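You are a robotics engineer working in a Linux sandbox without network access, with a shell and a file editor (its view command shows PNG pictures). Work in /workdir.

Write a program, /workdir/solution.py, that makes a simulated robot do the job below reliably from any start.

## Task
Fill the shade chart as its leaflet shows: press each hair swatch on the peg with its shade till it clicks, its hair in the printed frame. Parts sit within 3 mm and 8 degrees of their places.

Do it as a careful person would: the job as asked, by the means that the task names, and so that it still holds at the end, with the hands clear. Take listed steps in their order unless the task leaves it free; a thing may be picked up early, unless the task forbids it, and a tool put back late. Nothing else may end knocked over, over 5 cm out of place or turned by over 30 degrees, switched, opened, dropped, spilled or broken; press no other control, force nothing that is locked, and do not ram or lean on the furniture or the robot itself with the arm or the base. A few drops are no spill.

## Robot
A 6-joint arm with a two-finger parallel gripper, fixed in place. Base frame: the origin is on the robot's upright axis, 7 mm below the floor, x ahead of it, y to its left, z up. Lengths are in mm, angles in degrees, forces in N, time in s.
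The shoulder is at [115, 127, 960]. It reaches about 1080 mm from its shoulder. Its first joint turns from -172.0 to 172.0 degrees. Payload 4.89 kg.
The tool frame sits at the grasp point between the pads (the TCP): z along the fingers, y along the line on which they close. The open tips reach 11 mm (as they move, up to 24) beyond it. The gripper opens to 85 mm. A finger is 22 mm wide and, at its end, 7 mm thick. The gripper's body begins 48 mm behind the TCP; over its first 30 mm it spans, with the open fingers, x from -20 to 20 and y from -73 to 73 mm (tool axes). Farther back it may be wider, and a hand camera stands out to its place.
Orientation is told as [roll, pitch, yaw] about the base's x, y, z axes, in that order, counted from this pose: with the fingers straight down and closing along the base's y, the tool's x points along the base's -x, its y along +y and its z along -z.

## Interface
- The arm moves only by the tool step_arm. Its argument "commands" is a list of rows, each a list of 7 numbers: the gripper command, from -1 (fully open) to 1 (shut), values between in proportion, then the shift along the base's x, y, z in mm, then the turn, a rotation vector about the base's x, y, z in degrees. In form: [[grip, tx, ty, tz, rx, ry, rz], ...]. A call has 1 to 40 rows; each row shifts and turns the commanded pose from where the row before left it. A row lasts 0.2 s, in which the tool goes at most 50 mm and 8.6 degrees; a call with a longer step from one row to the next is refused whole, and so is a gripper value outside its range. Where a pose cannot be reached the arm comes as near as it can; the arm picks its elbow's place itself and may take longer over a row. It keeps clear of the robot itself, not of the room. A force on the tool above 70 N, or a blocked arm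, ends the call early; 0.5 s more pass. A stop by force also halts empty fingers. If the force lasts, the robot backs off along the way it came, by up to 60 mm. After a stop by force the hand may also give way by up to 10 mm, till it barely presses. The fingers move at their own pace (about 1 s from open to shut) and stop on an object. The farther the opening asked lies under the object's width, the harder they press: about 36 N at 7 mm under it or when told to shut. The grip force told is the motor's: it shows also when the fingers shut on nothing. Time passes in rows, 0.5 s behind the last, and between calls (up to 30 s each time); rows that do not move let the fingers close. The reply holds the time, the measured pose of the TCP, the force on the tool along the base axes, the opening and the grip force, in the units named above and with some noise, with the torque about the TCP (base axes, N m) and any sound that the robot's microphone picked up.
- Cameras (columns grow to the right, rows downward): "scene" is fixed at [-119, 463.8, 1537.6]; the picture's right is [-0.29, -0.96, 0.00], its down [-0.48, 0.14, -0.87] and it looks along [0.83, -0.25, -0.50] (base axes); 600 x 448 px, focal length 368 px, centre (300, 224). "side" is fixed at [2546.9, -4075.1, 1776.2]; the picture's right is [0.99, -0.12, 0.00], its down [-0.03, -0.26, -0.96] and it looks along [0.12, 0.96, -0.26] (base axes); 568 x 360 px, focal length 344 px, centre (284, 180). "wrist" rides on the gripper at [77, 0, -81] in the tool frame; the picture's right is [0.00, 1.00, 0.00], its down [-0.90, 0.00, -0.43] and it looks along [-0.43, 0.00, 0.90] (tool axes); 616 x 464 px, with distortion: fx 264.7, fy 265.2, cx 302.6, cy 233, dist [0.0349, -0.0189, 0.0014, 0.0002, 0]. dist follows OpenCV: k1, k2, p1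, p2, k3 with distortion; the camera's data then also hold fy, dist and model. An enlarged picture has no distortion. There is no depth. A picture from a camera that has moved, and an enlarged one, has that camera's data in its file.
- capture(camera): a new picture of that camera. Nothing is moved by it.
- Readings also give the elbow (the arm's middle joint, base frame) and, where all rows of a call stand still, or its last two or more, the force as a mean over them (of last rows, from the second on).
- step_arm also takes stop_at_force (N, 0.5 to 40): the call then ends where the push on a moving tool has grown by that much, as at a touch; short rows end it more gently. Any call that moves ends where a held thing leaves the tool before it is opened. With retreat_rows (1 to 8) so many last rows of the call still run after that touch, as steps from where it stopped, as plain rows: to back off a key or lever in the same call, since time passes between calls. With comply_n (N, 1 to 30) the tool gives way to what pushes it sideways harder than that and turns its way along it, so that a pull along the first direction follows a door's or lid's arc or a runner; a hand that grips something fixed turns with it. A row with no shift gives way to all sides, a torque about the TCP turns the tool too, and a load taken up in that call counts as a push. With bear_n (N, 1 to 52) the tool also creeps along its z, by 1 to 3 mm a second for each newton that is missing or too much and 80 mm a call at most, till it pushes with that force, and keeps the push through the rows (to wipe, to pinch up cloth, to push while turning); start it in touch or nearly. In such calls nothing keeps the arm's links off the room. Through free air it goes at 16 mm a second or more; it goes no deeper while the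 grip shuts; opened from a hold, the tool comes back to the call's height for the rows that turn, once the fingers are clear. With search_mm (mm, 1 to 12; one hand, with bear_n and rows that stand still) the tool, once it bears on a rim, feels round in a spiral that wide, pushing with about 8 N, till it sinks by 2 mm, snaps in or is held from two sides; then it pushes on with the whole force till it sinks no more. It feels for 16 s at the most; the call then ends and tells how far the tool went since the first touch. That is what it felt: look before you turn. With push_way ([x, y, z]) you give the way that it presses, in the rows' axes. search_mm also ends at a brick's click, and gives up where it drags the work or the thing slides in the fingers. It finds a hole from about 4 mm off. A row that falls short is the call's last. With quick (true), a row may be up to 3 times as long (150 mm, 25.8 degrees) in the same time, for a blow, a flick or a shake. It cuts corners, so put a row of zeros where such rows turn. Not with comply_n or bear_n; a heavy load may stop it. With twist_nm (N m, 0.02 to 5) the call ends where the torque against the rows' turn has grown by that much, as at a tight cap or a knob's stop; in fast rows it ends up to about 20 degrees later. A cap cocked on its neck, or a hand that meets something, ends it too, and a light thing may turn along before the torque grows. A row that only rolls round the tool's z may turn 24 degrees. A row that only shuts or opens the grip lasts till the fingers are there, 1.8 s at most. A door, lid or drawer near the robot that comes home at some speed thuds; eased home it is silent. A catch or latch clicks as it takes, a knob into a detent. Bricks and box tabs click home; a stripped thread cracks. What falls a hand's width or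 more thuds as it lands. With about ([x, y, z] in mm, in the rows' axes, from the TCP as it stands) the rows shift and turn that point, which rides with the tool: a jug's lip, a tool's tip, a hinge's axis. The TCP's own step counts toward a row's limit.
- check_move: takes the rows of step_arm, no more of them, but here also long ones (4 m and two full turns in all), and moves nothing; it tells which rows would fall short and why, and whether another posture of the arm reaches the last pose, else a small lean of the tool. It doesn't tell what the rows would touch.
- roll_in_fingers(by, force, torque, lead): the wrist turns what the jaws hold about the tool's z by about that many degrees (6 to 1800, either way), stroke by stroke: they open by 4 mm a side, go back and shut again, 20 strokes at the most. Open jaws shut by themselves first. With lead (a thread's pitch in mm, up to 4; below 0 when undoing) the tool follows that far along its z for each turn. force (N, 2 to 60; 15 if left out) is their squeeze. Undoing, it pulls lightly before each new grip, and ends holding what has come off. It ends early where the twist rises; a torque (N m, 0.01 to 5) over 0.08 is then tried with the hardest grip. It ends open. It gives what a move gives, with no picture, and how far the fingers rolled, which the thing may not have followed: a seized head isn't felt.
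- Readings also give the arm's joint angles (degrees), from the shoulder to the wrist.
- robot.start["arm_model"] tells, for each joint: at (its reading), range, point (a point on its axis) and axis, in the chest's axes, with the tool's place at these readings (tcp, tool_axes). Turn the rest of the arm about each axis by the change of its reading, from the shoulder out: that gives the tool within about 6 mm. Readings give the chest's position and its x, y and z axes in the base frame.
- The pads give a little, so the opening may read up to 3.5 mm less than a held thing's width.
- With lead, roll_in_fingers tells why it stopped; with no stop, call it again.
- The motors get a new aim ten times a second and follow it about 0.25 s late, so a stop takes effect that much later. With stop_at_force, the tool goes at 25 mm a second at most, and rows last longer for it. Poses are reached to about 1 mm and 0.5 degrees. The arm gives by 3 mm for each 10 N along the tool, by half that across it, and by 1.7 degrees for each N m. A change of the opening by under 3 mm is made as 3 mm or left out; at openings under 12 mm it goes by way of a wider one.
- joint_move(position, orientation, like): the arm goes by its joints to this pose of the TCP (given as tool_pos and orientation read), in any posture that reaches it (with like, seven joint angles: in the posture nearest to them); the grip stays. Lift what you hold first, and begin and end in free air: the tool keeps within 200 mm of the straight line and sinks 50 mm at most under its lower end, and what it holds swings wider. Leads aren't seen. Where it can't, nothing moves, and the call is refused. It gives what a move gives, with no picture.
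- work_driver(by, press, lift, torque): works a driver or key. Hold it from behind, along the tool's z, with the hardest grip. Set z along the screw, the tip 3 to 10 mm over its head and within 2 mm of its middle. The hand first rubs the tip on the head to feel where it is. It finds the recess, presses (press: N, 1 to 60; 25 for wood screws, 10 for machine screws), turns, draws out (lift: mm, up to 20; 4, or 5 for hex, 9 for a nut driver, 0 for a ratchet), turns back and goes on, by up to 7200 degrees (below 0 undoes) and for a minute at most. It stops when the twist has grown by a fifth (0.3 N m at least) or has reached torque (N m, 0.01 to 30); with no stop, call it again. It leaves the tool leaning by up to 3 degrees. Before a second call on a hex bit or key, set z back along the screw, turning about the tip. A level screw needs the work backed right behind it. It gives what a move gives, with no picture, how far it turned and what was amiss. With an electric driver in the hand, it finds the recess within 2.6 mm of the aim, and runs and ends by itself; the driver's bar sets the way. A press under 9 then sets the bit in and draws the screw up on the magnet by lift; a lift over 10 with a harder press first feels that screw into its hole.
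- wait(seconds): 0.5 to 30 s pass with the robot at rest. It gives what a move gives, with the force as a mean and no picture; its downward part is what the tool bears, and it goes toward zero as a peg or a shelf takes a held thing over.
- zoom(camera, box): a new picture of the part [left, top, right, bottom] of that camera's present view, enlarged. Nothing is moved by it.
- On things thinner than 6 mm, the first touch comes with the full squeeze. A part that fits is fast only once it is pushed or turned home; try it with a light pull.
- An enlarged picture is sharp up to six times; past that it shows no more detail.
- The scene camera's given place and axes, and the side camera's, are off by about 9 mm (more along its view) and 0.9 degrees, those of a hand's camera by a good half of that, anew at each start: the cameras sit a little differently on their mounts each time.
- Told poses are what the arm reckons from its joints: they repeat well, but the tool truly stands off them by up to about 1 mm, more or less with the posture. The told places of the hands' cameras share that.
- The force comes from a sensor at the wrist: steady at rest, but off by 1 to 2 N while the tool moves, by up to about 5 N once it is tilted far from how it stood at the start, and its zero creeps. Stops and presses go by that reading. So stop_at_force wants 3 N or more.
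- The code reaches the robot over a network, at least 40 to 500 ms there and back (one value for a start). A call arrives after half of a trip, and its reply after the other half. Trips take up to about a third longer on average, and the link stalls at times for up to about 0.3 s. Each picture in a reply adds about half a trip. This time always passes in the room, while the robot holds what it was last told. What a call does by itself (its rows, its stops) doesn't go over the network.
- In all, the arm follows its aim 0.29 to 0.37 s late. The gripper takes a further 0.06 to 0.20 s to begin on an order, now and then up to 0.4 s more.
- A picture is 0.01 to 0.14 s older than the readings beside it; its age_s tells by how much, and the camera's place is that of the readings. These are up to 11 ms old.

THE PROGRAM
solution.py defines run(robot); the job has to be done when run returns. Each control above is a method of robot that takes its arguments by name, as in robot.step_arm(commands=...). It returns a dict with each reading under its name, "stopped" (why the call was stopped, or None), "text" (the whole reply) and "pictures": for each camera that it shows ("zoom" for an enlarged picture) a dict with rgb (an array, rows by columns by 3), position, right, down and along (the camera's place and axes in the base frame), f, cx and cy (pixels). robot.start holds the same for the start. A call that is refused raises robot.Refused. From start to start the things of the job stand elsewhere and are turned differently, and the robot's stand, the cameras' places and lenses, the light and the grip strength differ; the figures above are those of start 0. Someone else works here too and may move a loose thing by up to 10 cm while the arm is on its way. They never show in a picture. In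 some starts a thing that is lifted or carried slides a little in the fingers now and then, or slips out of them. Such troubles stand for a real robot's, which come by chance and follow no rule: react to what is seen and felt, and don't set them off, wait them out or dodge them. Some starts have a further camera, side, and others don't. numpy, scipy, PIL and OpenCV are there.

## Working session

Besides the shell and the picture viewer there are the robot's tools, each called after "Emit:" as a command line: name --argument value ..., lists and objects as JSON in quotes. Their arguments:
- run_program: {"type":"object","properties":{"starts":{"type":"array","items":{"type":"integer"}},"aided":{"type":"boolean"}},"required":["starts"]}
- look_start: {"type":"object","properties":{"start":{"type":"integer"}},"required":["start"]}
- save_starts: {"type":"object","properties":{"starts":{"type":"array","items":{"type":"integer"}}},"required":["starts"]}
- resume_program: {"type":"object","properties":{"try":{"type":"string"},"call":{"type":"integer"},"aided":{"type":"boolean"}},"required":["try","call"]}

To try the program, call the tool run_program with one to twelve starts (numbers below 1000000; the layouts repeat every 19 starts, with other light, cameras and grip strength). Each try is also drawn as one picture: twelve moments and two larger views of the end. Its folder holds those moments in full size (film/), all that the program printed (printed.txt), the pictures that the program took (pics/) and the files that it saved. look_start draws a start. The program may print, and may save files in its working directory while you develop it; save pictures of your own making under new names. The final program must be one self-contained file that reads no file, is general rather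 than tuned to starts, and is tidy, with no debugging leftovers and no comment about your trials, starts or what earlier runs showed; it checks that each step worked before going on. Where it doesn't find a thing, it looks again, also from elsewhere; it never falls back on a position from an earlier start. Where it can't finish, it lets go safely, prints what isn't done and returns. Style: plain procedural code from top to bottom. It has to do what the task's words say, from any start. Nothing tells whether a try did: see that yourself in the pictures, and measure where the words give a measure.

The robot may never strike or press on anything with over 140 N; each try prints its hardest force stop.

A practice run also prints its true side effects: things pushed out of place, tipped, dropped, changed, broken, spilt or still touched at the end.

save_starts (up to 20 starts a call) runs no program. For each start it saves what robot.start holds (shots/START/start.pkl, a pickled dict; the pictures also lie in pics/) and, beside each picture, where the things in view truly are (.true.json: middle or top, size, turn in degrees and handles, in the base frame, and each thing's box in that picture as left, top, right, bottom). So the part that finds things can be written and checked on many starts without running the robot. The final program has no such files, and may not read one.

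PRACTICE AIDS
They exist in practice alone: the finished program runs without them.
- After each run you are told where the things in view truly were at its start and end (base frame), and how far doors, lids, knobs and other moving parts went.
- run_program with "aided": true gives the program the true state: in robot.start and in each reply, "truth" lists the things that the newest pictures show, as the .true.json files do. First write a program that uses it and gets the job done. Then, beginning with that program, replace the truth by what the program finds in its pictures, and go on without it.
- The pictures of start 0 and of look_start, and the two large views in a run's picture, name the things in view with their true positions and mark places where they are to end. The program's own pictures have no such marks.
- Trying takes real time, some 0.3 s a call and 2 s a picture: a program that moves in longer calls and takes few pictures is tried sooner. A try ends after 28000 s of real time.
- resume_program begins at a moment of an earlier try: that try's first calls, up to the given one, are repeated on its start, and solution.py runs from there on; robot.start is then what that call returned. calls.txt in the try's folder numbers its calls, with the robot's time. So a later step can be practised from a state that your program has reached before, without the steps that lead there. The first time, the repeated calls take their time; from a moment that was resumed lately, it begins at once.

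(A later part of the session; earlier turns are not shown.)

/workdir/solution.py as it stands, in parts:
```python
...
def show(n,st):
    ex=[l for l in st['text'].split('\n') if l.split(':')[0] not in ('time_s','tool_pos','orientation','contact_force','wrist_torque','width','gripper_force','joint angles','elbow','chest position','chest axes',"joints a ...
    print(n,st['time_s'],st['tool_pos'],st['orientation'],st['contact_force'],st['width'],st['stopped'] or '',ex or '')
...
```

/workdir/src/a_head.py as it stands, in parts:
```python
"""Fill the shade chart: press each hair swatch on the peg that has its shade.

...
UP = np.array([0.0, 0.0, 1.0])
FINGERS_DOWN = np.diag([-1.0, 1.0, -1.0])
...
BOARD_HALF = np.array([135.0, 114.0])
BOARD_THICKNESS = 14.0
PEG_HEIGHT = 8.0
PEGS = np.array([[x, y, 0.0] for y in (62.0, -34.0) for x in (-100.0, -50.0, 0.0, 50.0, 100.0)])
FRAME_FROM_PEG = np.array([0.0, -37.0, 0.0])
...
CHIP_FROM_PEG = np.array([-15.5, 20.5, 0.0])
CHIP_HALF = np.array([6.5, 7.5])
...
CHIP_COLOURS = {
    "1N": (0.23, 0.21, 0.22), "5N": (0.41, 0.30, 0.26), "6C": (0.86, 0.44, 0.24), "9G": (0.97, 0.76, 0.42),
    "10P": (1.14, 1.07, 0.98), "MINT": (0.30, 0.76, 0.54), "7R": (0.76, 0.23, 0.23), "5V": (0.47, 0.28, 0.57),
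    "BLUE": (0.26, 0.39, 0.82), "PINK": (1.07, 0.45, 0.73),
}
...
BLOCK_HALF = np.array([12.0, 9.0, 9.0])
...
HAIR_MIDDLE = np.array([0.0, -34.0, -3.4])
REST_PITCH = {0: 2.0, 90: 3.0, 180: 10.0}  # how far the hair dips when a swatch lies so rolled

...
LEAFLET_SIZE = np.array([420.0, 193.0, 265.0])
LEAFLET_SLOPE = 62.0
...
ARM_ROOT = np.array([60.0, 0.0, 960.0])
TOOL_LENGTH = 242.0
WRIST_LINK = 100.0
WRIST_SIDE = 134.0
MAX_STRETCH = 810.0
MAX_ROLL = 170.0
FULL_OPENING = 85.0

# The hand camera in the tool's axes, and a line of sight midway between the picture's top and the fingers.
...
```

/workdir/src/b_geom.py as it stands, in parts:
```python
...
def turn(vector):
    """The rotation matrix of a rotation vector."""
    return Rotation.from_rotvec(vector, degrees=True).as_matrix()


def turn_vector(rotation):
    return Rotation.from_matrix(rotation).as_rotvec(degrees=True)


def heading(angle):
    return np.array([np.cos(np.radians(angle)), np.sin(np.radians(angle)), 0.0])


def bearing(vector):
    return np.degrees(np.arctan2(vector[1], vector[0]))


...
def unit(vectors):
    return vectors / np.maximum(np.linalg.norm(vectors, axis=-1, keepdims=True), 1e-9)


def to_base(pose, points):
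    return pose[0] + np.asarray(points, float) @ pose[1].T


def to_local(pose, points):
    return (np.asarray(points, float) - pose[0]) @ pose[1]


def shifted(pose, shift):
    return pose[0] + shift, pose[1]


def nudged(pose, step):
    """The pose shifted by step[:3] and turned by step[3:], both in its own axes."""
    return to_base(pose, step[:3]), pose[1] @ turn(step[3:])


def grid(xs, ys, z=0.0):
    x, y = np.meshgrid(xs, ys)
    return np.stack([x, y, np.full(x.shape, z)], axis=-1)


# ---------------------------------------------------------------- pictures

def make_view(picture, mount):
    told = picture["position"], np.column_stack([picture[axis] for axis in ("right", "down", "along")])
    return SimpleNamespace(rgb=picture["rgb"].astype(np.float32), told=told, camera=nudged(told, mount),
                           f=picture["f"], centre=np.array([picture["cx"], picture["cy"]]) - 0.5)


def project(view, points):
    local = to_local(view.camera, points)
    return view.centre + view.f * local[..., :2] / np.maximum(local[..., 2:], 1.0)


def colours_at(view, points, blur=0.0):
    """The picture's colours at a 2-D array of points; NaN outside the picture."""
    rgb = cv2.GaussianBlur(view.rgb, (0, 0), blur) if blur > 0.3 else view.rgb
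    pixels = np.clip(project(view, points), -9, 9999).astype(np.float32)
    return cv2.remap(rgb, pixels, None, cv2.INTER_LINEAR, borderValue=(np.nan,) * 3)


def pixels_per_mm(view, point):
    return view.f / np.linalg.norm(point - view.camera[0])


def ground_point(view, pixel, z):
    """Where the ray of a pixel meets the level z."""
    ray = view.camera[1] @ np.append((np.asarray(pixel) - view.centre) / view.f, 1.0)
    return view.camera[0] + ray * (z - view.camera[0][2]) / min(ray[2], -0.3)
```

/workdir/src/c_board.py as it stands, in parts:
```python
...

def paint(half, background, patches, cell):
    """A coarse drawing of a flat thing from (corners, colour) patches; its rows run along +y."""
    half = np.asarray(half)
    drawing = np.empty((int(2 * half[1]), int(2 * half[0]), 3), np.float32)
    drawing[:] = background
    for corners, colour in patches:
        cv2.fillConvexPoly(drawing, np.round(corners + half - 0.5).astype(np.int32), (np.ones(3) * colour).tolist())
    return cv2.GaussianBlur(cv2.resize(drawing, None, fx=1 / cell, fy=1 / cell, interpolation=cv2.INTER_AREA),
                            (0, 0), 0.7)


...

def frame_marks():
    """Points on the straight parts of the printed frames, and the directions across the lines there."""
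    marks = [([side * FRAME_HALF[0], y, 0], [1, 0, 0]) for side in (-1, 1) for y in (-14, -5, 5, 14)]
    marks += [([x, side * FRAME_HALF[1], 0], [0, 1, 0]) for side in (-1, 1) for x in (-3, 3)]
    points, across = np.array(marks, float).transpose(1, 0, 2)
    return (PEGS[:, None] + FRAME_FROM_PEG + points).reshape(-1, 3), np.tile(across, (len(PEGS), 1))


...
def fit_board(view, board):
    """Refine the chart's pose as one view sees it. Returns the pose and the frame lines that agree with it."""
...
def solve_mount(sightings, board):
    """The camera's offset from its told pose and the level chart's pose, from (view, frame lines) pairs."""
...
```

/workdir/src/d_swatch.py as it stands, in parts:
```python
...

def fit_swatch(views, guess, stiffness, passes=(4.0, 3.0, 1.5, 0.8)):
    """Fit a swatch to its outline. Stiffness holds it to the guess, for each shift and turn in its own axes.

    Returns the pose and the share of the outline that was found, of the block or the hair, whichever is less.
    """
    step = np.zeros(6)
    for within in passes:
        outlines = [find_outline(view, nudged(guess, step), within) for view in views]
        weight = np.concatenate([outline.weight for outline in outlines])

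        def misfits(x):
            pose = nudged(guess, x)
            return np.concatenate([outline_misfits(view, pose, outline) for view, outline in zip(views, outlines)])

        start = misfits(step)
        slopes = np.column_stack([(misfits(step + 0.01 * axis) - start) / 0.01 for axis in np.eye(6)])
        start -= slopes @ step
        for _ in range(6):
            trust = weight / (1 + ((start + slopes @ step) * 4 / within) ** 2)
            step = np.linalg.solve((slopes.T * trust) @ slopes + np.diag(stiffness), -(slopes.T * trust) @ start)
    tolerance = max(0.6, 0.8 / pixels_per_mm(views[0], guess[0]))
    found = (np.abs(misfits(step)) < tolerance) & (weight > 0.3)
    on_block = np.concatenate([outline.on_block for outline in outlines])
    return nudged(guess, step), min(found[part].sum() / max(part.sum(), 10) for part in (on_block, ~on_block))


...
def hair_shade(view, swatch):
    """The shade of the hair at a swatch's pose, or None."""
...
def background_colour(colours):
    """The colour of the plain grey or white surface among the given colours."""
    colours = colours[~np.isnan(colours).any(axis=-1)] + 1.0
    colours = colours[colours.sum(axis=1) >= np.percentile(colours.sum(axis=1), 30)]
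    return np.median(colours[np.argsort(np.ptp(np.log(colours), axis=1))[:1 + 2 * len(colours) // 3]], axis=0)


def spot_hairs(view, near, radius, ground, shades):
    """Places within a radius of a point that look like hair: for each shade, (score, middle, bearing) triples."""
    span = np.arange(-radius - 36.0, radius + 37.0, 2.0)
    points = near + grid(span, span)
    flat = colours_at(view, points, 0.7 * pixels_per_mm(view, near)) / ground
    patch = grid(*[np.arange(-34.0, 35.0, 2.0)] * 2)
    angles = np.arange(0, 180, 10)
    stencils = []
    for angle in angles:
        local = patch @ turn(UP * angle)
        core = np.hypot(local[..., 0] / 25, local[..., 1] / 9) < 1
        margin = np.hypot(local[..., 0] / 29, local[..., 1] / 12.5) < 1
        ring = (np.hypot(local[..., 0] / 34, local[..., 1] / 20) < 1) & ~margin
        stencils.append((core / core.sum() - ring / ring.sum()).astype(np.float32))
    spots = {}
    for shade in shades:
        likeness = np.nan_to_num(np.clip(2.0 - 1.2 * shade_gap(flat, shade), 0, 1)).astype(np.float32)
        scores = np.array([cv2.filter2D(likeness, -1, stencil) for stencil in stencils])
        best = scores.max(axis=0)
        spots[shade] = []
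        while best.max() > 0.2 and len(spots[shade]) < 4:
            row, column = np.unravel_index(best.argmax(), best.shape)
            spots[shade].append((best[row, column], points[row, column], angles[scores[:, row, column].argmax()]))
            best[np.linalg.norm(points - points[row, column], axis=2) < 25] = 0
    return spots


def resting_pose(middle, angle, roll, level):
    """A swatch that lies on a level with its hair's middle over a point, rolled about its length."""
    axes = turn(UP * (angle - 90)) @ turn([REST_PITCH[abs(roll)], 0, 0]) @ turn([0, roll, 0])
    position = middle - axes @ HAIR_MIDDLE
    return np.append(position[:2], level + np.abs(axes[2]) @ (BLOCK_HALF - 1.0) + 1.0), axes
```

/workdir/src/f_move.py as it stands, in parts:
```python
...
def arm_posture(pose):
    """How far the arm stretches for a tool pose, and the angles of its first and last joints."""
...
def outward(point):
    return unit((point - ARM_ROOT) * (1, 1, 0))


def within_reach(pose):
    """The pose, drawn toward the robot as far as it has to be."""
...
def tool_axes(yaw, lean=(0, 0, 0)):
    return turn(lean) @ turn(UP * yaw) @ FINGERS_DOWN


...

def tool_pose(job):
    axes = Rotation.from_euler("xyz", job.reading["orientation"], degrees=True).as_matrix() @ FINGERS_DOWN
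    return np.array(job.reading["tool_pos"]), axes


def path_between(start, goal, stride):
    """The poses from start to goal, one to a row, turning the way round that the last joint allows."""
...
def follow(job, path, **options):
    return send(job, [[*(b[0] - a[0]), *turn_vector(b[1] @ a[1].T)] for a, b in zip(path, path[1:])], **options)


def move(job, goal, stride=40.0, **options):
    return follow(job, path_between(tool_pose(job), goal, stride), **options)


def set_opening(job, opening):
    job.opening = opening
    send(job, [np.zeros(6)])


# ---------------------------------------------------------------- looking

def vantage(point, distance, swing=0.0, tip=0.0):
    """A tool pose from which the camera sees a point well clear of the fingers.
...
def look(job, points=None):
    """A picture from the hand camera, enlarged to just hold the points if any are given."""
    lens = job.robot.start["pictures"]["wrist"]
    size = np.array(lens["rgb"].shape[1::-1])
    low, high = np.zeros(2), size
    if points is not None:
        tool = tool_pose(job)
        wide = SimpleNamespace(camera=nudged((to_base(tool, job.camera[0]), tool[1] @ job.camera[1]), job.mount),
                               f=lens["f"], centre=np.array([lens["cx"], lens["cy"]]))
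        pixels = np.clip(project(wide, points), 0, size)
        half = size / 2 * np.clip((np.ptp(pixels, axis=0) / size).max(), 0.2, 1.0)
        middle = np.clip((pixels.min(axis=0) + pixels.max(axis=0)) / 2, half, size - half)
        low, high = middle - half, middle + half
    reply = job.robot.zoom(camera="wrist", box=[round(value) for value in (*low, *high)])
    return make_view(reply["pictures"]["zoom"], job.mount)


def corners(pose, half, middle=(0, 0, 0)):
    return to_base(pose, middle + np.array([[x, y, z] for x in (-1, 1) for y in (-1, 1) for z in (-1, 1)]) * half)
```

```bash
cd /workdir && cp -r src src_old && python3 - <<'E'
import re
s=open('src/c_board.py').read()
a=s.index('def paint'); b=s.index('def frame_marks')
s=s[:a]+'''def chart_drawing(cell):
    """A coarse drawing of the empty chart with a margin of table; its rows run along +y."""
    half = np.array([150, 130])
    patches = [(np.zeros(3), BOARD_HALF, 0.25), (np.array([0, -8, 0]), (132, 103), 1.0)]
    for peg, colour in zip(PEGS, CHIP_COLOURS.values()):
        chip = peg + CHIP_FROM_PEG
        patches += [(peg, (6, 3), 0.2), (chip, CHIP_HALF, colour), (chip + (22, 0, 0), (11, 5), 0.7)]
    drawing = np.full((2 * half[1], 2 * half[0], 3), 0.65, np.float32)
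    for middle, size, colour in patches:
        (left, low), (right, high) = np.round([half + middle[:2] - size, half + middle[:2] + size]).astype(int)
        drawing[low:high, left:right] = colour
    drawing = cv2.resize(drawing, None, fx=1 / cell, fy=1 / cell, interpolation=cv2.INTER_AREA)
    return cv2.GaussianBlur(drawing, (0, 0), 0.7)


def spot_board(view, near, radius, yaws):
    """The chart's rough pose on the level of a point and within a radius of it, with the match's score."""
    drawing = chart_drawing(5)
    rows, columns = drawing.shape[:2]
    points = grid(*[np.arange(-radius - 150.0, radius + 150.0, 5.0)] * 2)
    soft = blurred(view, 3.0 * pixels_per_mm(view, near))
    grey = np.median(view.rgb, axis=(0, 1)) + 1.0
    best = None, -2.0
    for yaw in yaws:
        plane = near, turn(UP * yaw)
        flat = np.nan_to_num(colours_at(soft, to_base(plane, points)) / grey, nan=1.0)
        _, score, _, (column, row) = cv2.minMaxLoc(cv2.matchTemplate(flat, drawing, cv2.TM_CCOEFF_NORMED))
        if score > best[1]:
            middle = (points[row, column] + points[row + rows - 1, column + columns - 1]) / 2
            best = (to_base(plane, middle), plane[1]), score
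    return best


'''+s[b:]
s+='''

def read_shades(view, board):
    """The shade of each place on the chart, from its chip."""
    spread = grid(*[np.arange(-3.0, 4.0)] * 2)

    def colour(point):
        return np.median(np.nan_to_num(colours_at(view, to_base(board, point + spread))), axis=(0, 1))

    chips = np.array([colour(peg + CHIP_FROM_PEG) / (colour(peg + FRAME_FROM_PEG) + 1.0) for peg in PEGS])
    gaps = np.linalg.norm(chips[:, None] - np.array(list(CHIP_COLOURS.values())), axis=2)
    return [list(CHIP_COLOURS)[column] for column in linear_sum_assignment(gaps ** 2)[1]]


# ---------------------------------------------------------------- the leaflet

def stereo_points(views):
    """The points of fine detail that two views both show."""
    sift = cv2.SIFT_create(contrastThreshold=0.02)
    keys, codes = zip(*[sift.detectAndCompute(cv2.normalize(view.rgb.mean(axis=2), None, 0, 255, cv2.NORM_MINMAX,
                                                            cv2.CV_8U), None) for view in views])
    if not all(keys):
        return np.empty((0, 3))
    pairs = cv2.BFMatcher(crossCheck=True).match(*codes)
    points, misses = triangulate(views, ([keys[0][pair.queryIdx].pt for pair in pairs],
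                                         [keys[1][pair.trainIdx].pt for pair in pairs]))
    return points[misses < 2.0]


def fit_leaflet(points, table):
    """The pose of the leaflet whose sloping face holds the most of the points, or None."""
    points = points[np.abs(points[:, 2] - table - 20 - LEAFLET_SIZE[2] / 2) < LEAFLET_SIZE[2] / 2 - 15]
    best = 40, None
    for yaw in range(0, 360 if len(points) else 0):
        local = to_local((UP * table, turn(UP * yaw)), points)
        front = local[:, 1] - local[:, 2] / np.tan(np.radians(LEAFLET_SLOPE))
        together = np.abs(front[:, None] - front) < 4.0
        face = together[together.sum(axis=1).argmax()]
        if face.sum() > best[0]:
            along = local[face, 0]
            covered = np.abs(along - along[:, None] - LEAFLET_SIZE[0] / 2) <= LEAFLET_SIZE[0] / 2
            along = along[covered[covered.sum(axis=1).argmax()]]
            middle = turn(UP * yaw) @ [(along.min() + along.max()) / 2, np.median(front[face]), table]
            best = face.sum(), (middle, turn(UP * yaw)) if np.ptp(along) > LEAFLET_SIZE[0] - 60 else None
    return best[1]
'''
open('src/c_board.py','w').write(s)

s=open('src/b_geom.py').read()
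a=s.index('def colours_at'); b=s.index('def pixels_per_mm')
s=s[:a]+'''def blurred(view, sigma):
    return SimpleNamespace(**{**vars(view), "rgb": cv2.GaussianBlur(view.rgb, (0, 0), sigma)})


def colours_at(view, points):
    """The picture's colours at a 2-D array of points; NaN outside the picture."""
    pixels = np.clip(project(view, points), -9, 9999).astype(np.float32)
    return cv2.remap(view.rgb, pixels, None, cv2.INTER_LINEAR, borderValue=(np.nan,) * 3)


'''+s[b:]
s=s[:s.index('def ground_point')]+'''def triangulate(views, pixels):
    """The points where the rays of matching pixels in two views meet, and by how much the rays miss."""
    first, second = (np.insert((np.asarray(own) - view.centre) / view.f, 2, 1.0, axis=-1) @ view.camera[1].T
                     for view, own in zip(views, pixels))
    normal, baseline = np.cross(first, second), views[1].camera[0] - views[0].camera[0]
    depth = (np.cross(baseline, second) * normal).sum(axis=-1) / ((normal ** 2).sum(axis=-1) + 1e-12)
    return views[0].camera[0] + first * depth[..., None], np.abs(unit(normal) @ baseline)
'''
s=s.replace('''def shifted(''','''def joined(pose, inner):
    """The base pose of a pose that is given in another's axes."""
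    return to_base(pose, inner[0]), pose[1] @ inner[1]


def inverse(pose):
    return -pose[0] @ pose[1], pose[1].T


def offset_from(pose, other):
    """The shift and turn, in the pose's own axes, that lead from it to the other."""
    return np.append(to_local(pose, other[0]), turn_vector(pose[1].T @ other[1]))


def shifted(''').replace('''    return np.stack([x, y, np.full(x.shape, z)], axis=-1)
''','''    return np.stack([x, y, np.full(x.shape, z)], axis=-1)


def box_points(box, spacing=np.inf):
    """Points that fill a box (low corner, high corner); just its corners if no spacing is given."""
    lines = [np.linspace(low, high, 2 + int((high - low) / spacing)) for low, high in zip(*box)]
    return np.stack(np.meshgrid(*lines), axis=-1).reshape(-1, 3)


def box_gaps(box, points):
    """How far each point lies outside a box; below 0 inside."""
    beyond = np.maximum(box[0] - points, points - box[1])
    return np.linalg.norm(np.maximum(beyond, 0), axis=-1) + np.minimum(beyond.max(axis=-1), 0)


def circle(middle, radius):
    return np.array([middle + radius * heading(angle) for angle in range(0, 360, 30)])
''')
open('src/b_geom.py','w').write(s)

s=open('src/d_swatch.py').read()
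s=s.replace("flat = colours_at(view, points, 0.7 * pixels_per_mm(view, near)) / ground","flat = colours_at(blurred(view, 0.7 * pixels_per_mm(view, near)), points) / ground")
s=s.replace("while best.max() > 0.2 and len(spots[shade]) < 4:","while best.max() > 0.3 and len(spots[shade]) < 10:")
s+='''

def fit_resting(view, middle, angle, level, rolls=(0,)):
    """The best fit of a swatch that lies on a level, either way round, with its hair over a point."""
    return max((fit_swatch([view], resting_pose(middle, angle + way, roll, level), RESTING[abs(roll) == 90])
                for way in (0, 180) for roll in rolls), key=lambda fit: fit[1])
'''
open('src/d_swatch.py','w').write(s)

s=open('src/a_head.py').read()
s=s.replace('''BOARD_THICKNESS = 14.0
''','''BOARD_THICKNESS = 14.0
BOARD_BOX = np.array([[*-BOARD_HALF, -BOARD_THICKNESS], [*BOARD_HALF, 0.0]])
''').replace('''REST_PITCH =''','''SWATCH_BOX = np.array([[-12.0, -60.0, -9.0], [12.0, 9.0, 9.0]])
RESTING = {False: [0.01, 0.01, 30, 30, 30, 0.003], True: [30, 0.01, 0.01, 0.003, 30, 1]}
REST_PITCH =''').replace('''FULL_OPENING = 85.0
''','''
# The hand behind its fingers, as boxes in the tool's axes: knuckles, camera, cable box and wrist.
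HAND_BOXES = np.array([[[-20, -70, -78], [20, 70, -48]], [[-14, -45, -48], [14, 45, -20]],
                       [[60, -17, -115], [100, 17, -70]], [[-62, -40, -115], [60, 40, -72]],
                       [[-55, -55, -290], [55, 55, -115]]])
FULL_OPENING = 85.0
WORK_OPENING = 36.0
GRASP_DEPTH = 17.0
TIP_CLEARANCE = 2.2
CARRY_HEIGHT = 45.0
''')
open('src/a_head.py','w').write(s)

s=open('src/f_move.py').read()
s=s[:s.index('\n\ndef corners')]
s=s.replace('''        tool = tool_pose(job)
        wide = SimpleNamespace(camera=nudged((to_base(tool, job.camera[0]), tool[1] @ job.camera[1]), job.mount),
''','''        wide = SimpleNamespace(camera=nudged(joined(tool_pose(job), job.camera), job.mount),
''')
s=s.replace('''# ---------------------------------------------------------------- looking
''','''# ---------------------------------------------------------------- keeping clear

def finger_points(opening):
    tip = 24.0 - 57.15 + np.sqrt(57.15 ** 2 - (opening / 2 - 5.9) ** 2)
    finger = box_points([(-11, opening / 2, -20), (11, opening / 2 + 7.5, tip)], 8)
    return np.vstack([finger, finger * (1, -1, 1)])


def hand_points(tool):
    """Points on the hand behind the fingers and on the forearm's end."""
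    side = heading(arm_posture(tool)[1] + 90)
    forearm = to_base(tool, -TOOL_LENGTH * UP) - WRIST_LINK * unit(np.cross(tool[1][:, 2], side)) - WRIST_SIDE * side
    return np.vstack([to_base(tool, box_points(box, 25)) for box in HAND_BOXES] + [circle(forearm - 45 * UP, 60)])


def leaflet_gaps(job, points):
    """How far each point lies from the wedge that the leaflet and its prop take up."""
    if job.leaflet is None:
        return np.full(len(points), np.inf)
    local = to_local(job.leaflet, points)
    return np.maximum(box_gaps(LEAFLET_SIZE * [[-0.5, 0, -1], [0.5, 1, 1]], local),
                      local @ turn([LEAFLET_SLOPE, 0, 0])[:, 2])


def loose_gap(job, points, but):
    """The least distance of the points from the swatches, but for one."""
    return min([box_gaps(SWATCH_BOX, to_local(pose, points)).min()
                for shade, pose in job.swatches.items() if shade != but], default=np.inf)


def travel(job, goal):
    """Go to a pose well above the table, round the front of the leaflet or over it if it is in the way."""
    start = tool_pose(job)
    low_parts = np.vstack([finger_points(job.opening)[::3]] + ([to_base(job.held, box_points(SWATCH_BOX))] if job.held else []))

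    def gap(tool):
        return leaflet_gaps(job, np.vstack([hand_points(tool), to_base(tool, low_parts)])).min()

    def aside(pose, ahead, above):
        back = 0.0 if job.leaflet is None else job.leaflet[1][:, 1] * max(to_local(job.leaflet, pose[0])[1] + ahead, 0)
        return within_reach(shifted(pose, UP * max(job.table + above - pose[0][2], 0) - back))

    wanted = min(30.0, gap(start) - 2.0, gap(goal) - 2.0)
    best = path_between(start, goal, 40.0)
    best_gap = min(map(gap, best))
    for ahead, above in ((-500, 180), (60, 0), (120, 0), (180, 0), (120, 180), (-500, 340)):
        if best_gap >= wanted:
            break
        stops = [start, aside(start, ahead, above), aside(goal, ahead, above), goal]
        path = [start] + [pose for a, b in zip(stops, stops[1:]) for pose in path_between(a, b, 40.0)[1:]]
        if min(map(gap, path)) > best_gap and not (job.held and above):
            best, best_gap = path, min(map(gap, path))
    return follow(job, best)


# ---------------------------------------------------------------- looking
''')
open('src/f_move.py','w').write(s)
E
cat > src/g_find.py <<'E'


def find_board(job):
    """Look round from high up until the chart shows. Returns whether it did."""
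    tool = tool_pose(job)
    move(job, within_reach(shifted(tool, UP * max(job.table + 380 - tool[0][2], 0))))
    for radius, level in ((720, 0), (520, 0), (900, 0), (720, -70), (720, 70)):
        for swing in (0, 40, -40, 80, -80):
            point = (ARM_ROOT + radius * heading(bearing(outward(tool[0])) + swing)) * (1, 1, 0) + UP * (job.table + level)
            move(job, vantage(point, 520))
            board, score = spot_board(look(job), point + UP * BOARD_THICKNESS, 450, range(0, 360, 5))
            if score > 0.55:
                move(job, vantage(board[0], 480))
                view = look(job, circle(board[0], 260))
                board, score = spot_board(view, board[0], 100, range(0, 360, 3))
                board, lines = fit_board(view, board)
                if score > 0.65 and len(lines[0]) > 60:
                    job.board, job.table = board, board[0][2] - BOARD_THICKNESS
                    job.ground = background_colour(colours_at(view, board[0] + grid(*[np.arange(-250, 251, 10)] * 2)))
                    return True
    return False


def calibrate(job):
    """View the chart from all sides, for the camera's true mount, the chart's pose and its shades."""
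    sightings = []
    for distance, swing, tip in ((260, -80, -15), (240, -60, 20), (260, 0, 0), (240, 60, 20), (260, 80, -15)):
        move(job, vantage(job.board[0], distance, swing, tip))
        view = look(job, to_base(job.board, box_points(BOARD_BOX)))
        board, score = spot_board(view, job.board[0], 30, [bearing(job.board[1][:, 0])])
        lines = fit_board(view, board)[1]
        if len(lines[0]) > 60:
            sightings.append((view, lines))
    if len(sightings) < 4:
        return False
    mount, board, misfit = solve_mount(sightings, job.board)
    if misfit > 0.4:
        return False
    job.mount, job.board, job.table = mount, board, board[0][2] - BOARD_THICKNESS
    job.shades = read_shades(sightings[2][0], board)
    return True


def find_leaflet(job):
    """Find the leaflet that stands behind the chart, so that the hand can keep clear of it."""
    for swing in (0, 25, -25, 60, -60):
        ahead = heading(bearing(outward(job.board[0])) + swing)
        middle = job.board[0] + 200 * ahead + 110 * UP
        views = []
        for side in (60, -60):
            move(job, within_reach(shifted(vantage(middle, 430, swing, 20), side * np.cross(UP, ahead))))
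            views.append(look(job, [middle + 330 * np.cross(UP, ahead), middle - 330 * np.cross(UP, ahead)]))
        job.leaflet = fit_leaflet(stereo_points(views), job.table)
        if job.leaflet is not None:
            return


def level_under(job, point):
    on_board = (np.abs(to_local(job.board, point)[:2]) < BOARD_HALF).all()
    return job.table + BOARD_THICKNESS * on_board


def find_swatches(job, shades, near, radius):
    """Look for swatches within a radius of a point, from where the hand is, and note those that show."""
    near = np.append(near[:2], job.table + 8.0)
    view = look(job, circle(near, radius + 40))
    for shade, spots in spot_hairs(view, near, radius, job.ground, shades).items():
        fits = [fit_resting(view, middle, angle, level_under(job, middle)) for _, middle, angle in spots]
        for pose, score in sorted(fits, key=lambda fit: -fit[1])[:2]:
            if score < 0.4:
                break
            middle = to_base(pose, HAIR_MIDDLE)
            close = look(job, circle(middle, 55))
            pose, score = fit_resting(close, middle, bearing(pose[1][:, 1]), level_under(job, middle))
            if score > 0.65 and hair_shade(close, pose) == shade:
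                job.swatches[shade] = pose
                break


def survey(job, shades, swing=0.0):
    """Search the table round the chart, part by part, until the swatches of these shades are known."""
    ahead = bearing(outward(job.board[0]))
    parts = [(260, angle) for angle in (60, 120, 180, 240, 300)] + [(0, 0)] + [(480, a) for a in range(330, 0, -43)]
    for radius, angle in parts:
        missing = [shade for shade in shades if shade not in job.swatches]
        point = job.board[0] + radius * heading(ahead + angle)
        if missing and 300 < np.hypot(*(point - ARM_ROOT)[:2]) < 1150:
            travel(job, vantage(point, 480, swing))
            find_swatches(job, missing, point, 190)
E
cat > src/h_work.py <<'E'


# ---------------------------------------------------------------- choosing a grasp

def seat_pose(job, shade):
    return nudged(job.board, [*(PEGS[job.shades.index(shade)] + UP * BLOCK_HALF[2]), 0, 0, 0])


def carried(job, tool, swatch):
    """The tool's pose, raised so that the swatch that it holds at the given pose clears all that lies about."""
    return shifted(tool, UP * max(job.table + CARRY_HEIGHT + BLOCK_HALF[2] - swatch[0][2], 20.0))


def can_reach(*tools):
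    return all(stretch < MAX_STRETCH and abs(last) < MAX_ROLL for stretch, _, last in map(arm_posture, tools))


def grasp_pose(job, swatch, style):
    """The tool's pose for taking a swatch by its block's sides, and the swatch's pose in the shut hand."""
    lengthwise = turn(UP * bearing(swatch[1][:, 1]))
    axes = lengthwise @ turn(UP * style.spin) @ turn([style.roll, 0, 0]) @ turn([0, -style.pitch, 0]) @ FINGERS_DOWN
    tool = swatch[0] - GRASP_DEPTH * axes[:, 2], axes
    lowest = to_base(tool, finger_points(style.opening))[:, 2].min()
    tool = shifted(tool, UP * max(level_under(job, swatch[0]) + TIP_CLEARANCE - lowest, 0))
    position, own = joined(inverse(tool), swatch)
    side = max(np.vstack([own.T, -own.T]), key=lambda axis: axis[1])
    squared = Rotation.align_vectors([[0, 1, 0]], [side])[0].as_matrix() @ own
    return tool, (position * (1, 0, 1), squared)


def room_at(job, tool, opening, shade):
    """How much room the open hand has at a pose, as a share of what is ample."""
    fingers, hand = to_base(tool, finger_points(opening)), hand_points(tool)
    return min(leaflet_gaps(job, hand).min() / 20, leaflet_gaps(job, fingers).min() / 10,
               (hand[:, 2].min() - job.table - 20) / 15, loose_gap(job, fingers, shade) / 4,
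               box_gaps(BOARD_BOX, to_local(job.board, fingers)).min() / 2, 1.0)


def choose_grasp(job, shade, swatch):
    """The best way to take a swatch, or None. A direct grasp can also press it on its peg."""
    styles = [SimpleNamespace(pitch=pitch, roll=roll, spin=spin + flip, opening=opening, direct=False,
                              cost=abs(pitch) + 2.5 * abs(roll) + abs(spin) + flip / 20 + 2 * (WORK_OPENING - opening))
              for pitch in range(-48, 49, 3) for roll in range(-18, 19, 3) for flip in (0, 180)
              for spin, opening in ((0, WORK_OPENING), (0, 30.0), (8, WORK_OPENING), (-8, WORK_OPENING))]
    best = None
    for style in sorted(styles, key=lambda style: style.cost):
        if best and style.cost >= best.cost:
            break
        tool, held = grasp_pose(job, swatch, style)
        if not can_reach(tool, carried(job, tool, swatch)):
            continue
        seat = seat_pose(job, shade)
        pressing = joined(seat, inverse(held))
        style.direct = (not style.roll and abs(style.spin) < 90 and pressing[1][2, 2] < -0.94
                        and can_reach(pressing, carried(job, pressing, seat)))
        room = room_at(job, tool, style.opening, shade)
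        style.cost += 25 * (not style.direct) + 60 * (1 - room)
        if room > 0 and (not best or style.cost < best.cost):
            best = style
    return best


def choose_rest(job, shade):
    """A free spot on the table where the held swatch can be laid down and taken again, or None."""
    marks = np.array([pose[0] for pose in job.homes])
    spots = np.unique((marks[:, None] + marks).reshape(-1, 3) / 2, axis=0)
    tool = tool_pose(job)
    best = np.inf, None
    for spot in spots:
        for angle in range(-120, 121, 20):
            swatch = resting_pose(spot, bearing(outward(spot)) + angle, 0, job.table)
            laying = joined(swatch, inverse(job.held))
            again = swatch[0] + UP * 80, tool_axes(bearing(swatch[1][:, 1]))
            body = to_base(swatch, box_points(SWATCH_BOX + [[-16, 0, 0], [16, 0, 0]], 20))
            gap = min(loose_gap(job, body, shade), box_gaps(BOARD_BOX, to_local(job.board, body)).min())
            cost = np.linalg.norm(spot - tool[0]) + 20 * max(20 - gap, 0)
            if (gap > 3 and cost < best[0] and can_reach(laying, carried(job, laying, swatch), again)
                    and min(room_at(job, pose, WORK_OPENING, shade) for pose in (laying, shifted(again, -63 * UP))) > 0.9):
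                best = cost, swatch
    return best[1]


# ---------------------------------------------------------------- handling

def holds_block(job):
    return job.opening == 0 and 14.0 < job.reading["width"] < 27.0


def look_at(job, swatch):
    return look(job, to_base(swatch, box_points(SWATCH_BOX + [[-12, -12, 0], [12, 12, 0]])))


def let_go(job):
    """Open the fingers and draw them straight up."""
    set_opening(job, WORK_OPENING)
    job.held = None
    move(job, within_reach(nudged(tool_pose(job), [0, 0, -25, 0, 0, 0])), 15)
    move(job, within_reach(shifted(tool_pose(job), UP * 35)))


def pick_up(job, shade):
    """Take a swatch after a close look from above it. Returns the style of the grasp, or None."""
    swatch = job.swatches.pop(shade)
    style = choose_grasp(job, shade, swatch)
    if not style:
        return None
    job.opening = style.opening
    travel(job, within_reach(nudged(grasp_pose(job, swatch, style)[0], [-45 * (abs(style.spin) > 90), 0, -65, 0, 0, 0])))
    view = look_at(job, swatch)
    swatch, score = fit_swatch([view], swatch, RESTING[False])
    if score < 0.65 or hair_shade(view, swatch) != shade:
        return None
    tool = grasp_pose(job, swatch, style)[0]
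    move(job, within_reach(nudged(tool, [0, 0, -32, 0, 0, 0])), 20)
    if not move(job, tool, 5, stop_at_force=8):
        let_go(job)
        return None
    set_opening(job, 0)
    if not holds_block(job):
        let_go(job)
        return None
    held = grasp_pose(job, swatch, style)[1]
    job.held = shifted(held, to_local(tool_pose(job), tool[0]) * (1, 0, 1))
    look_at(job, swatch)
    move(job, carried(job, tool, swatch), 15)
    return style


def put_down(job, shade):
    """Lay the held swatch on a free spot of the table."""
    swatch = choose_rest(job, shade)
    tool = joined(swatch, inverse(job.held))
    if travel(job, carried(job, tool, swatch)):
        move(job, shifted(tool, UP * max(job.table + TIP_CLEARANCE - to_base(tool, finger_points(24))[:, 2].min(), 0)),
             5, stop_at_force=4)
    job.last_seen[shade] = joined(tool_pose(job), job.held)[0]
    let_go(job)


def track_board(job, view):
    """Update the chart's pose from a view of a part of it. Returns whether it is still about where it was."""
    board, lines = fit_board(view, job.board)
    if len(lines[0]) < 12:
        return False
    job.board = np.append(board[0][:2], job.board[0][2]), turn(UP * bearing(board[1][:, 0]))
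    return True


def press_on(job, shade):
    """Carry the held swatch to its peg and press it on. Returns whether it clicked."""
    seat = seat_pose(job, shade)
    if not travel(job, carried(job, joined(seat, inverse(job.held)), seat)) or not holds_block(job):
        return False
    tool = tool_pose(job)
    swatch, score = fit_swatch([look_at(job, joined(tool, job.held))], joined(tool, job.held), [3, 3, 10, 1, 30, 30])
    if not track_board(job, look(job, to_base(seat, [[-120, -65, -9], [120, -65, -9], [0, -10, -9]]))):
        return False
    tool = joined(seat_pose(job, shade), inverse(job.held))
    move(job, shifted(tool, UP * (PEG_HEIGHT + 1.5)), 5, stop_at_force=5)
    send(job, np.zeros((10, 6)), bear_n=35, search_mm=3, push_way=[0, 0, -1])
    return "snap" in job.reading["text"]


def fill_place(job, shade):
    for attempt in range(5):
        if shade not in job.swatches and shade in job.last_seen:
            travel(job, vantage(job.last_seen[shade], 330))
            find_swatches(job, [shade], job.last_seen[shade], 130)
        survey(job, [shade], 30)
        if shade not in job.swatches:
            return False
        job.last_seen[shade] = job.swatches[shade][0]
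        style = pick_up(job, shade)
        if style and style.direct and press_on(job, shade):
            let_go(job)
            job.swatches[shade] = seat_pose(job, shade)
            look_at(job, job.swatches[shade])
            return True
        if holds_block(job):
            put_down(job, shade)
        elif style:
            job.last_seen[shade] = tool_pose(job)[0]
            let_go(job)
    return False


def run(robot):
    job = SimpleNamespace(robot=robot, reading=robot.start, mount=np.zeros(6), opening=WORK_OPENING, table=740.0,
                          leaflet=None, held=None, swatches={}, last_seen={})
    job.camera = joined(inverse(tool_pose(job)), make_view(robot.start["pictures"]["wrist"], job.mount).told)
    if not any(find_board(job) and calibrate(job) for _ in range(3)):
        print("Not done: the chart was not found.")
        return
    find_leaflet(job)
    survey(job, job.shades)
    job.homes = list(job.swatches.values())
    missing = [shade for shade in job.shades if not fill_place(job, shade)]
    travel(job, vantage(job.board[0], 300))
    look(job, to_base(job.board, box_points(BOARD_BOX)))
    print("Not done: " + ", ".join(missing) if missing else "The chart is filled.")
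E
cat > src/z_debug.py <<'E'


# ---- development log
import pickle, time, sys, traceback
_log = {"views": [], "ev": []}
_out = None
_job = [None]
def _p(*a): print(*a, file=_out, flush=True)
def _tpose(s):
    R = turn(UP * s['yaw']) @ turn([s['tilt'], 0, 0]); return np.array(s['centre']) + R[:, 1] * 25.5, R
def _near(job, p):
    T = [t for t in job.reading.get('truth') or [] if t['name'] == 'hair swatch']
    return min(T, key=lambda t: np.linalg.norm(t['centre'] - p)) if T else None
def _fmt(x):
    if isinstance(x, tuple) and len(x) == 2 and isinstance(x[1], np.ndarray) and x[1].shape == (3, 3):
        return f"<{np.round(x[0],1)} y{bearing(x[1][:,1]):.1f} up{np.round(x[1][2],2)}>"
    if isinstance(x, tuple): return '(' + ', '.join(_fmt(y) for y in x) + ')'
    if isinstance(x, SimpleNamespace): return 'view%d' % x.n if hasattr(x, 'rgb') else ('' if hasattr(x, 'robot') else str({k: (round(float(v), 1)) for k, v in vars(x).items() if np.isscalar(v)}))
    if isinstance(x, float): return f"{x:.2f}"
    if isinstance(x, list) and x and isinstance(x[0], SimpleNamespace): return str([_fmt(y) for y in x])
    return str(x)[:70].replace('\n', '')
_stack = []
def _wrap(name, quiet=()):
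    f = globals()[name]
    def g(*a, **k):
        t = time.process_time(); _stack.append(name)
        try: r = f(*a, **k)
        finally: _stack.pop()
        if not (_stack and _stack[-1] in quiet):
            _p('  ' * len(_stack) + name, *[_fmt(x) for x in a], '->', _fmt(r), f"[{time.process_time()-t:.1f}s]")
            _log['ev'].append((name, tuple(_stack), len(_log['views']) - 1, [x for x in a if isinstance(x, (tuple, str, np.ndarray))], r))
        return r
    globals()[name] = g
for _n in "find_board calibrate solve_mount read_shades find_leaflet fit_leaflet find_swatches survey choose_grasp choose_rest pick_up put_down track_board press_on fill_place hair_shade fit_resting is_seated inspect held_as_taken press_home refind_board tumble".split():
    if _n in globals(): _wrap(_n, ('choose_rest',))
_wrap('fit_swatch', ('fit_resting', 'inspect'))
_look = look
def look(job, points=None):
    v = _look(job, points); v.n = len(_log['views']); _job[0] = job
    _log['views'].append(SimpleNamespace(**{**vars(v), 'rgb': v.rgb.astype('u1'), 'tool': tool_pose(job), 'held': job.held, 'board': getattr(job, 'board', None), 'where': tuple(_stack), 'truth': _truth[0]}))
    return v
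_send = send
def send(job, steps, **o):
    r = _send(job, steps, **o); st = job.reading
    ex = [l for l in st['text'].split('\n') if l.split(':')[0] not in ('time_s','tool_pos','orientation','contact_force','wrist_torque','width','gripper_force','joint angles','elbow','chest position','chest axes',"joints allow a turn about the tool's z of",'mean force')]
    if ex or not r: _p('  ' * len(_stack) + '* call', _calls[0], st['time_s'], st['tool_pos'], st['orientation'], st['contact_force'], st['width'], st['gripper_force'], ex)
    return r
_truth = [None]; _calls = [0]
class _Proxy:
    def __init__(s, r): s.r = r; s.start = r.start; s.Refused = r.Refused
    def __getattr__(s, n):
        def f(**k):
            _calls[0] += 1; r = getattr(s.r, n)(**k); _truth[0] = r.pop('truth', None); return r
        return f
_run = run
def run(robot):
    global _out
    _out = open('out.txt', 'w'); np.set_printoptions(precision=2, suppress=True, linewidth=170)
    try: _run(_Proxy(robot))
    except Exception: print(traceback.format_exc()[-700:])
    if _job[0]: _log['job'] = {k: v for k, v in vars(_job[0]).items() if k not in ('robot', 'reading')}
    for v in _log['views']: v.rgb = cv2.imencode('.png', v.rgb)[1]
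    pickle.dump(_log, open('log.pkl', 'wb'))
E
cat > build.sh <<'E'
#!/bin/bash
cd /workdir
if [ "$1" = final ]; then cat src/[a-y]_*.py > solution.py; else cat src/[a-z]_*.py > solution.py; fi
python3 -c "import solution" && wc -l solution.py
E
chmod +x build.sh; ./build.sh; python3 -c "import scipy;print(scipy.__version__)"; df -h . | tail -1
```

```text
1031 solution.py
1.16.1
/dev/vda        252G  2.1G   80G   3% /
```

Emit:
run_program --starts '[0,9]' --aided true

```text
start 0: the program ran to its end; ended at 398 s after 255 calls; force stops 0; side effects: none; picture: runs/012_start0/film.png
truly, at the start (base frame, mm): shade chart board middle [725.0, 353.0, 758.0], turned -40.0 degrees; hair swatch middle [795.0, 98.0, 756.0], turned 171.0 degrees; hair swatch middle [528.0, 402.0, 756.0], turned -20.0 degrees; hair swatch middle [845.0, 183.0, 756.0], turned -68.0 degrees; hair swatch middle [438.0, 359.0, 756.0], turned -20.0 degrees; hair swatch middle [917.0, 102.0, 756.0], turned 109.0 degrees; hair swatch middle [668.0, 159.0, 756.0], turned -107.0 degrees; hair swatch middle [606.0, 508.0, 756.0], turned -11.0 degrees; hair swatch middle [671.0, 648.0, 756.0], turned -9.0 degrees; hair swatch middle [953.0, 252.0, 756.0], turned 91.0 degrees; hair swatch middle [573.0, 597.0, 756.0], turned 89.0 degrees
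truly, at the end (base frame, mm): shade chart board middle [721.0, 345.0, 758.0], turned -40.0 degrees; hair swatch middle [668.0, 437.0, 770.0], turned -40.0 degrees; hair swatch middle [706.0, 405.0, 770.0], turned -41.0 degrees; hair swatch middle [745.0, 373.0, 770.0], turned -40.0 degrees; hair swatch middle [783.0, 341.0, 770.0], turned -40.0 degrees; hair swatch middle [822.0, 309.0, 770.0], turned -40.0 degrees; hair swatch middle [606.0, 363.0, 770.0], turned -40.0 degrees; hair swatch middle [645.0, 331.0, 770.0], turned -40.0 degrees; hair swatch middle [683.0, 299.0, 770.0], turned -40.0 degrees; hair swatch middle [722.0, 267.0, 770.0], turned -40.0 degrees; hair swatch middle [760.0, 235.0, 770.0], turned -40.0 degrees; shade chart leaflet middle [901.0, 509.0, 880.0], turned -38.0 degrees
The chart is filled.

start 9: the program ran to its end; ended at 148 s after 95 calls; force stops 0; side effects: swatch orange is still touched; picture: runs/012_start9/film.png
truly, at the start (base frame, mm): shade chart board middle [298.0, 736.0, 752.0], turned 1.0 degrees; hair swatch middle [512.0, 665.0, 750.0], turned 103.0 degrees; hair swatch middle [43.0, 806.0, 750.0], turned 175.0 degrees; hair swatch middle [560.0, 901.0, 750.0], turned -15.0 degrees; hair swatch middle [209.0, 526.0, 750.0], turned -165.0 degrees; hair swatch middle [538.0, 777.0, 750.0], turned 166.0 degrees; hair swatch middle [298.0, 550.0, 750.0], turned 82.0 degrees; hair swatch middle [96.0, 612.0, 750.0], turned -104.0 degrees; hair swatch middle [502.0, 561.0, 750.0], turned -71.0 degrees; hair swatch middle [135.0, 525.0, 750.0], turned 121.0 degrees
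truly, at the end (base frame, mm): shade chart board middle [298.0, 737.0, 752.0], turned 1.0 degrees; hair swatch middle [559.0, 901.0, 795.0], turned -15.0 degrees; hair swatch middle [298.0, 550.0, 750.0], turned 82.0 degrees; hair swatch middle [502.0, 561.0, 750.0], turned -71.0 degrees; hair swatch middle [135.0, 525.0, 750.0], turned 121.0 degrees; shade chart leaflet middle [258.0, 983.0, 874.0], turned 6.0 degrees; shampoo refill bottle middle [864.0, 773.0, 800.0], turned 14.0 degrees; toner refill bottle middle [920.0, 868.0, 800.0], turned 9.0 degrees; conditioner refill bottle middle [937.0, 689.0, 800.0], turned 0.0 degrees
                   ~~~~~~~~~~^^^^^^^^^^^^
  File "solution.py", line 995, in g
    try: r = f(*a, **k)
             ~^^^^^^^^^
  File "solution.py", line 948, in fill_place
    put_down(job, shade)
    ~~~~~~~~^^^^^^^^^^^^
  File "solution.py", line 995, in g
    try: r = f(*a, **k)
             ~^^^^^^^^^
  File "solution.py", line 900, in put_down
    tool = joined(swatch, inverse(job.held))
  File "solution.py", line 110, in joined
    return to_base(pose, inner[0]), pose[1] @ inner[1]
           ~~~~~~~^^^^^^^^^^^^^^^^
  File "solution.py", line 101, in to_base
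    return pose[0] + np.asarray(points, float) @ pose[1].T
           ~~~~^^^
TypeError: 'NoneType' object is not subscriptable
```

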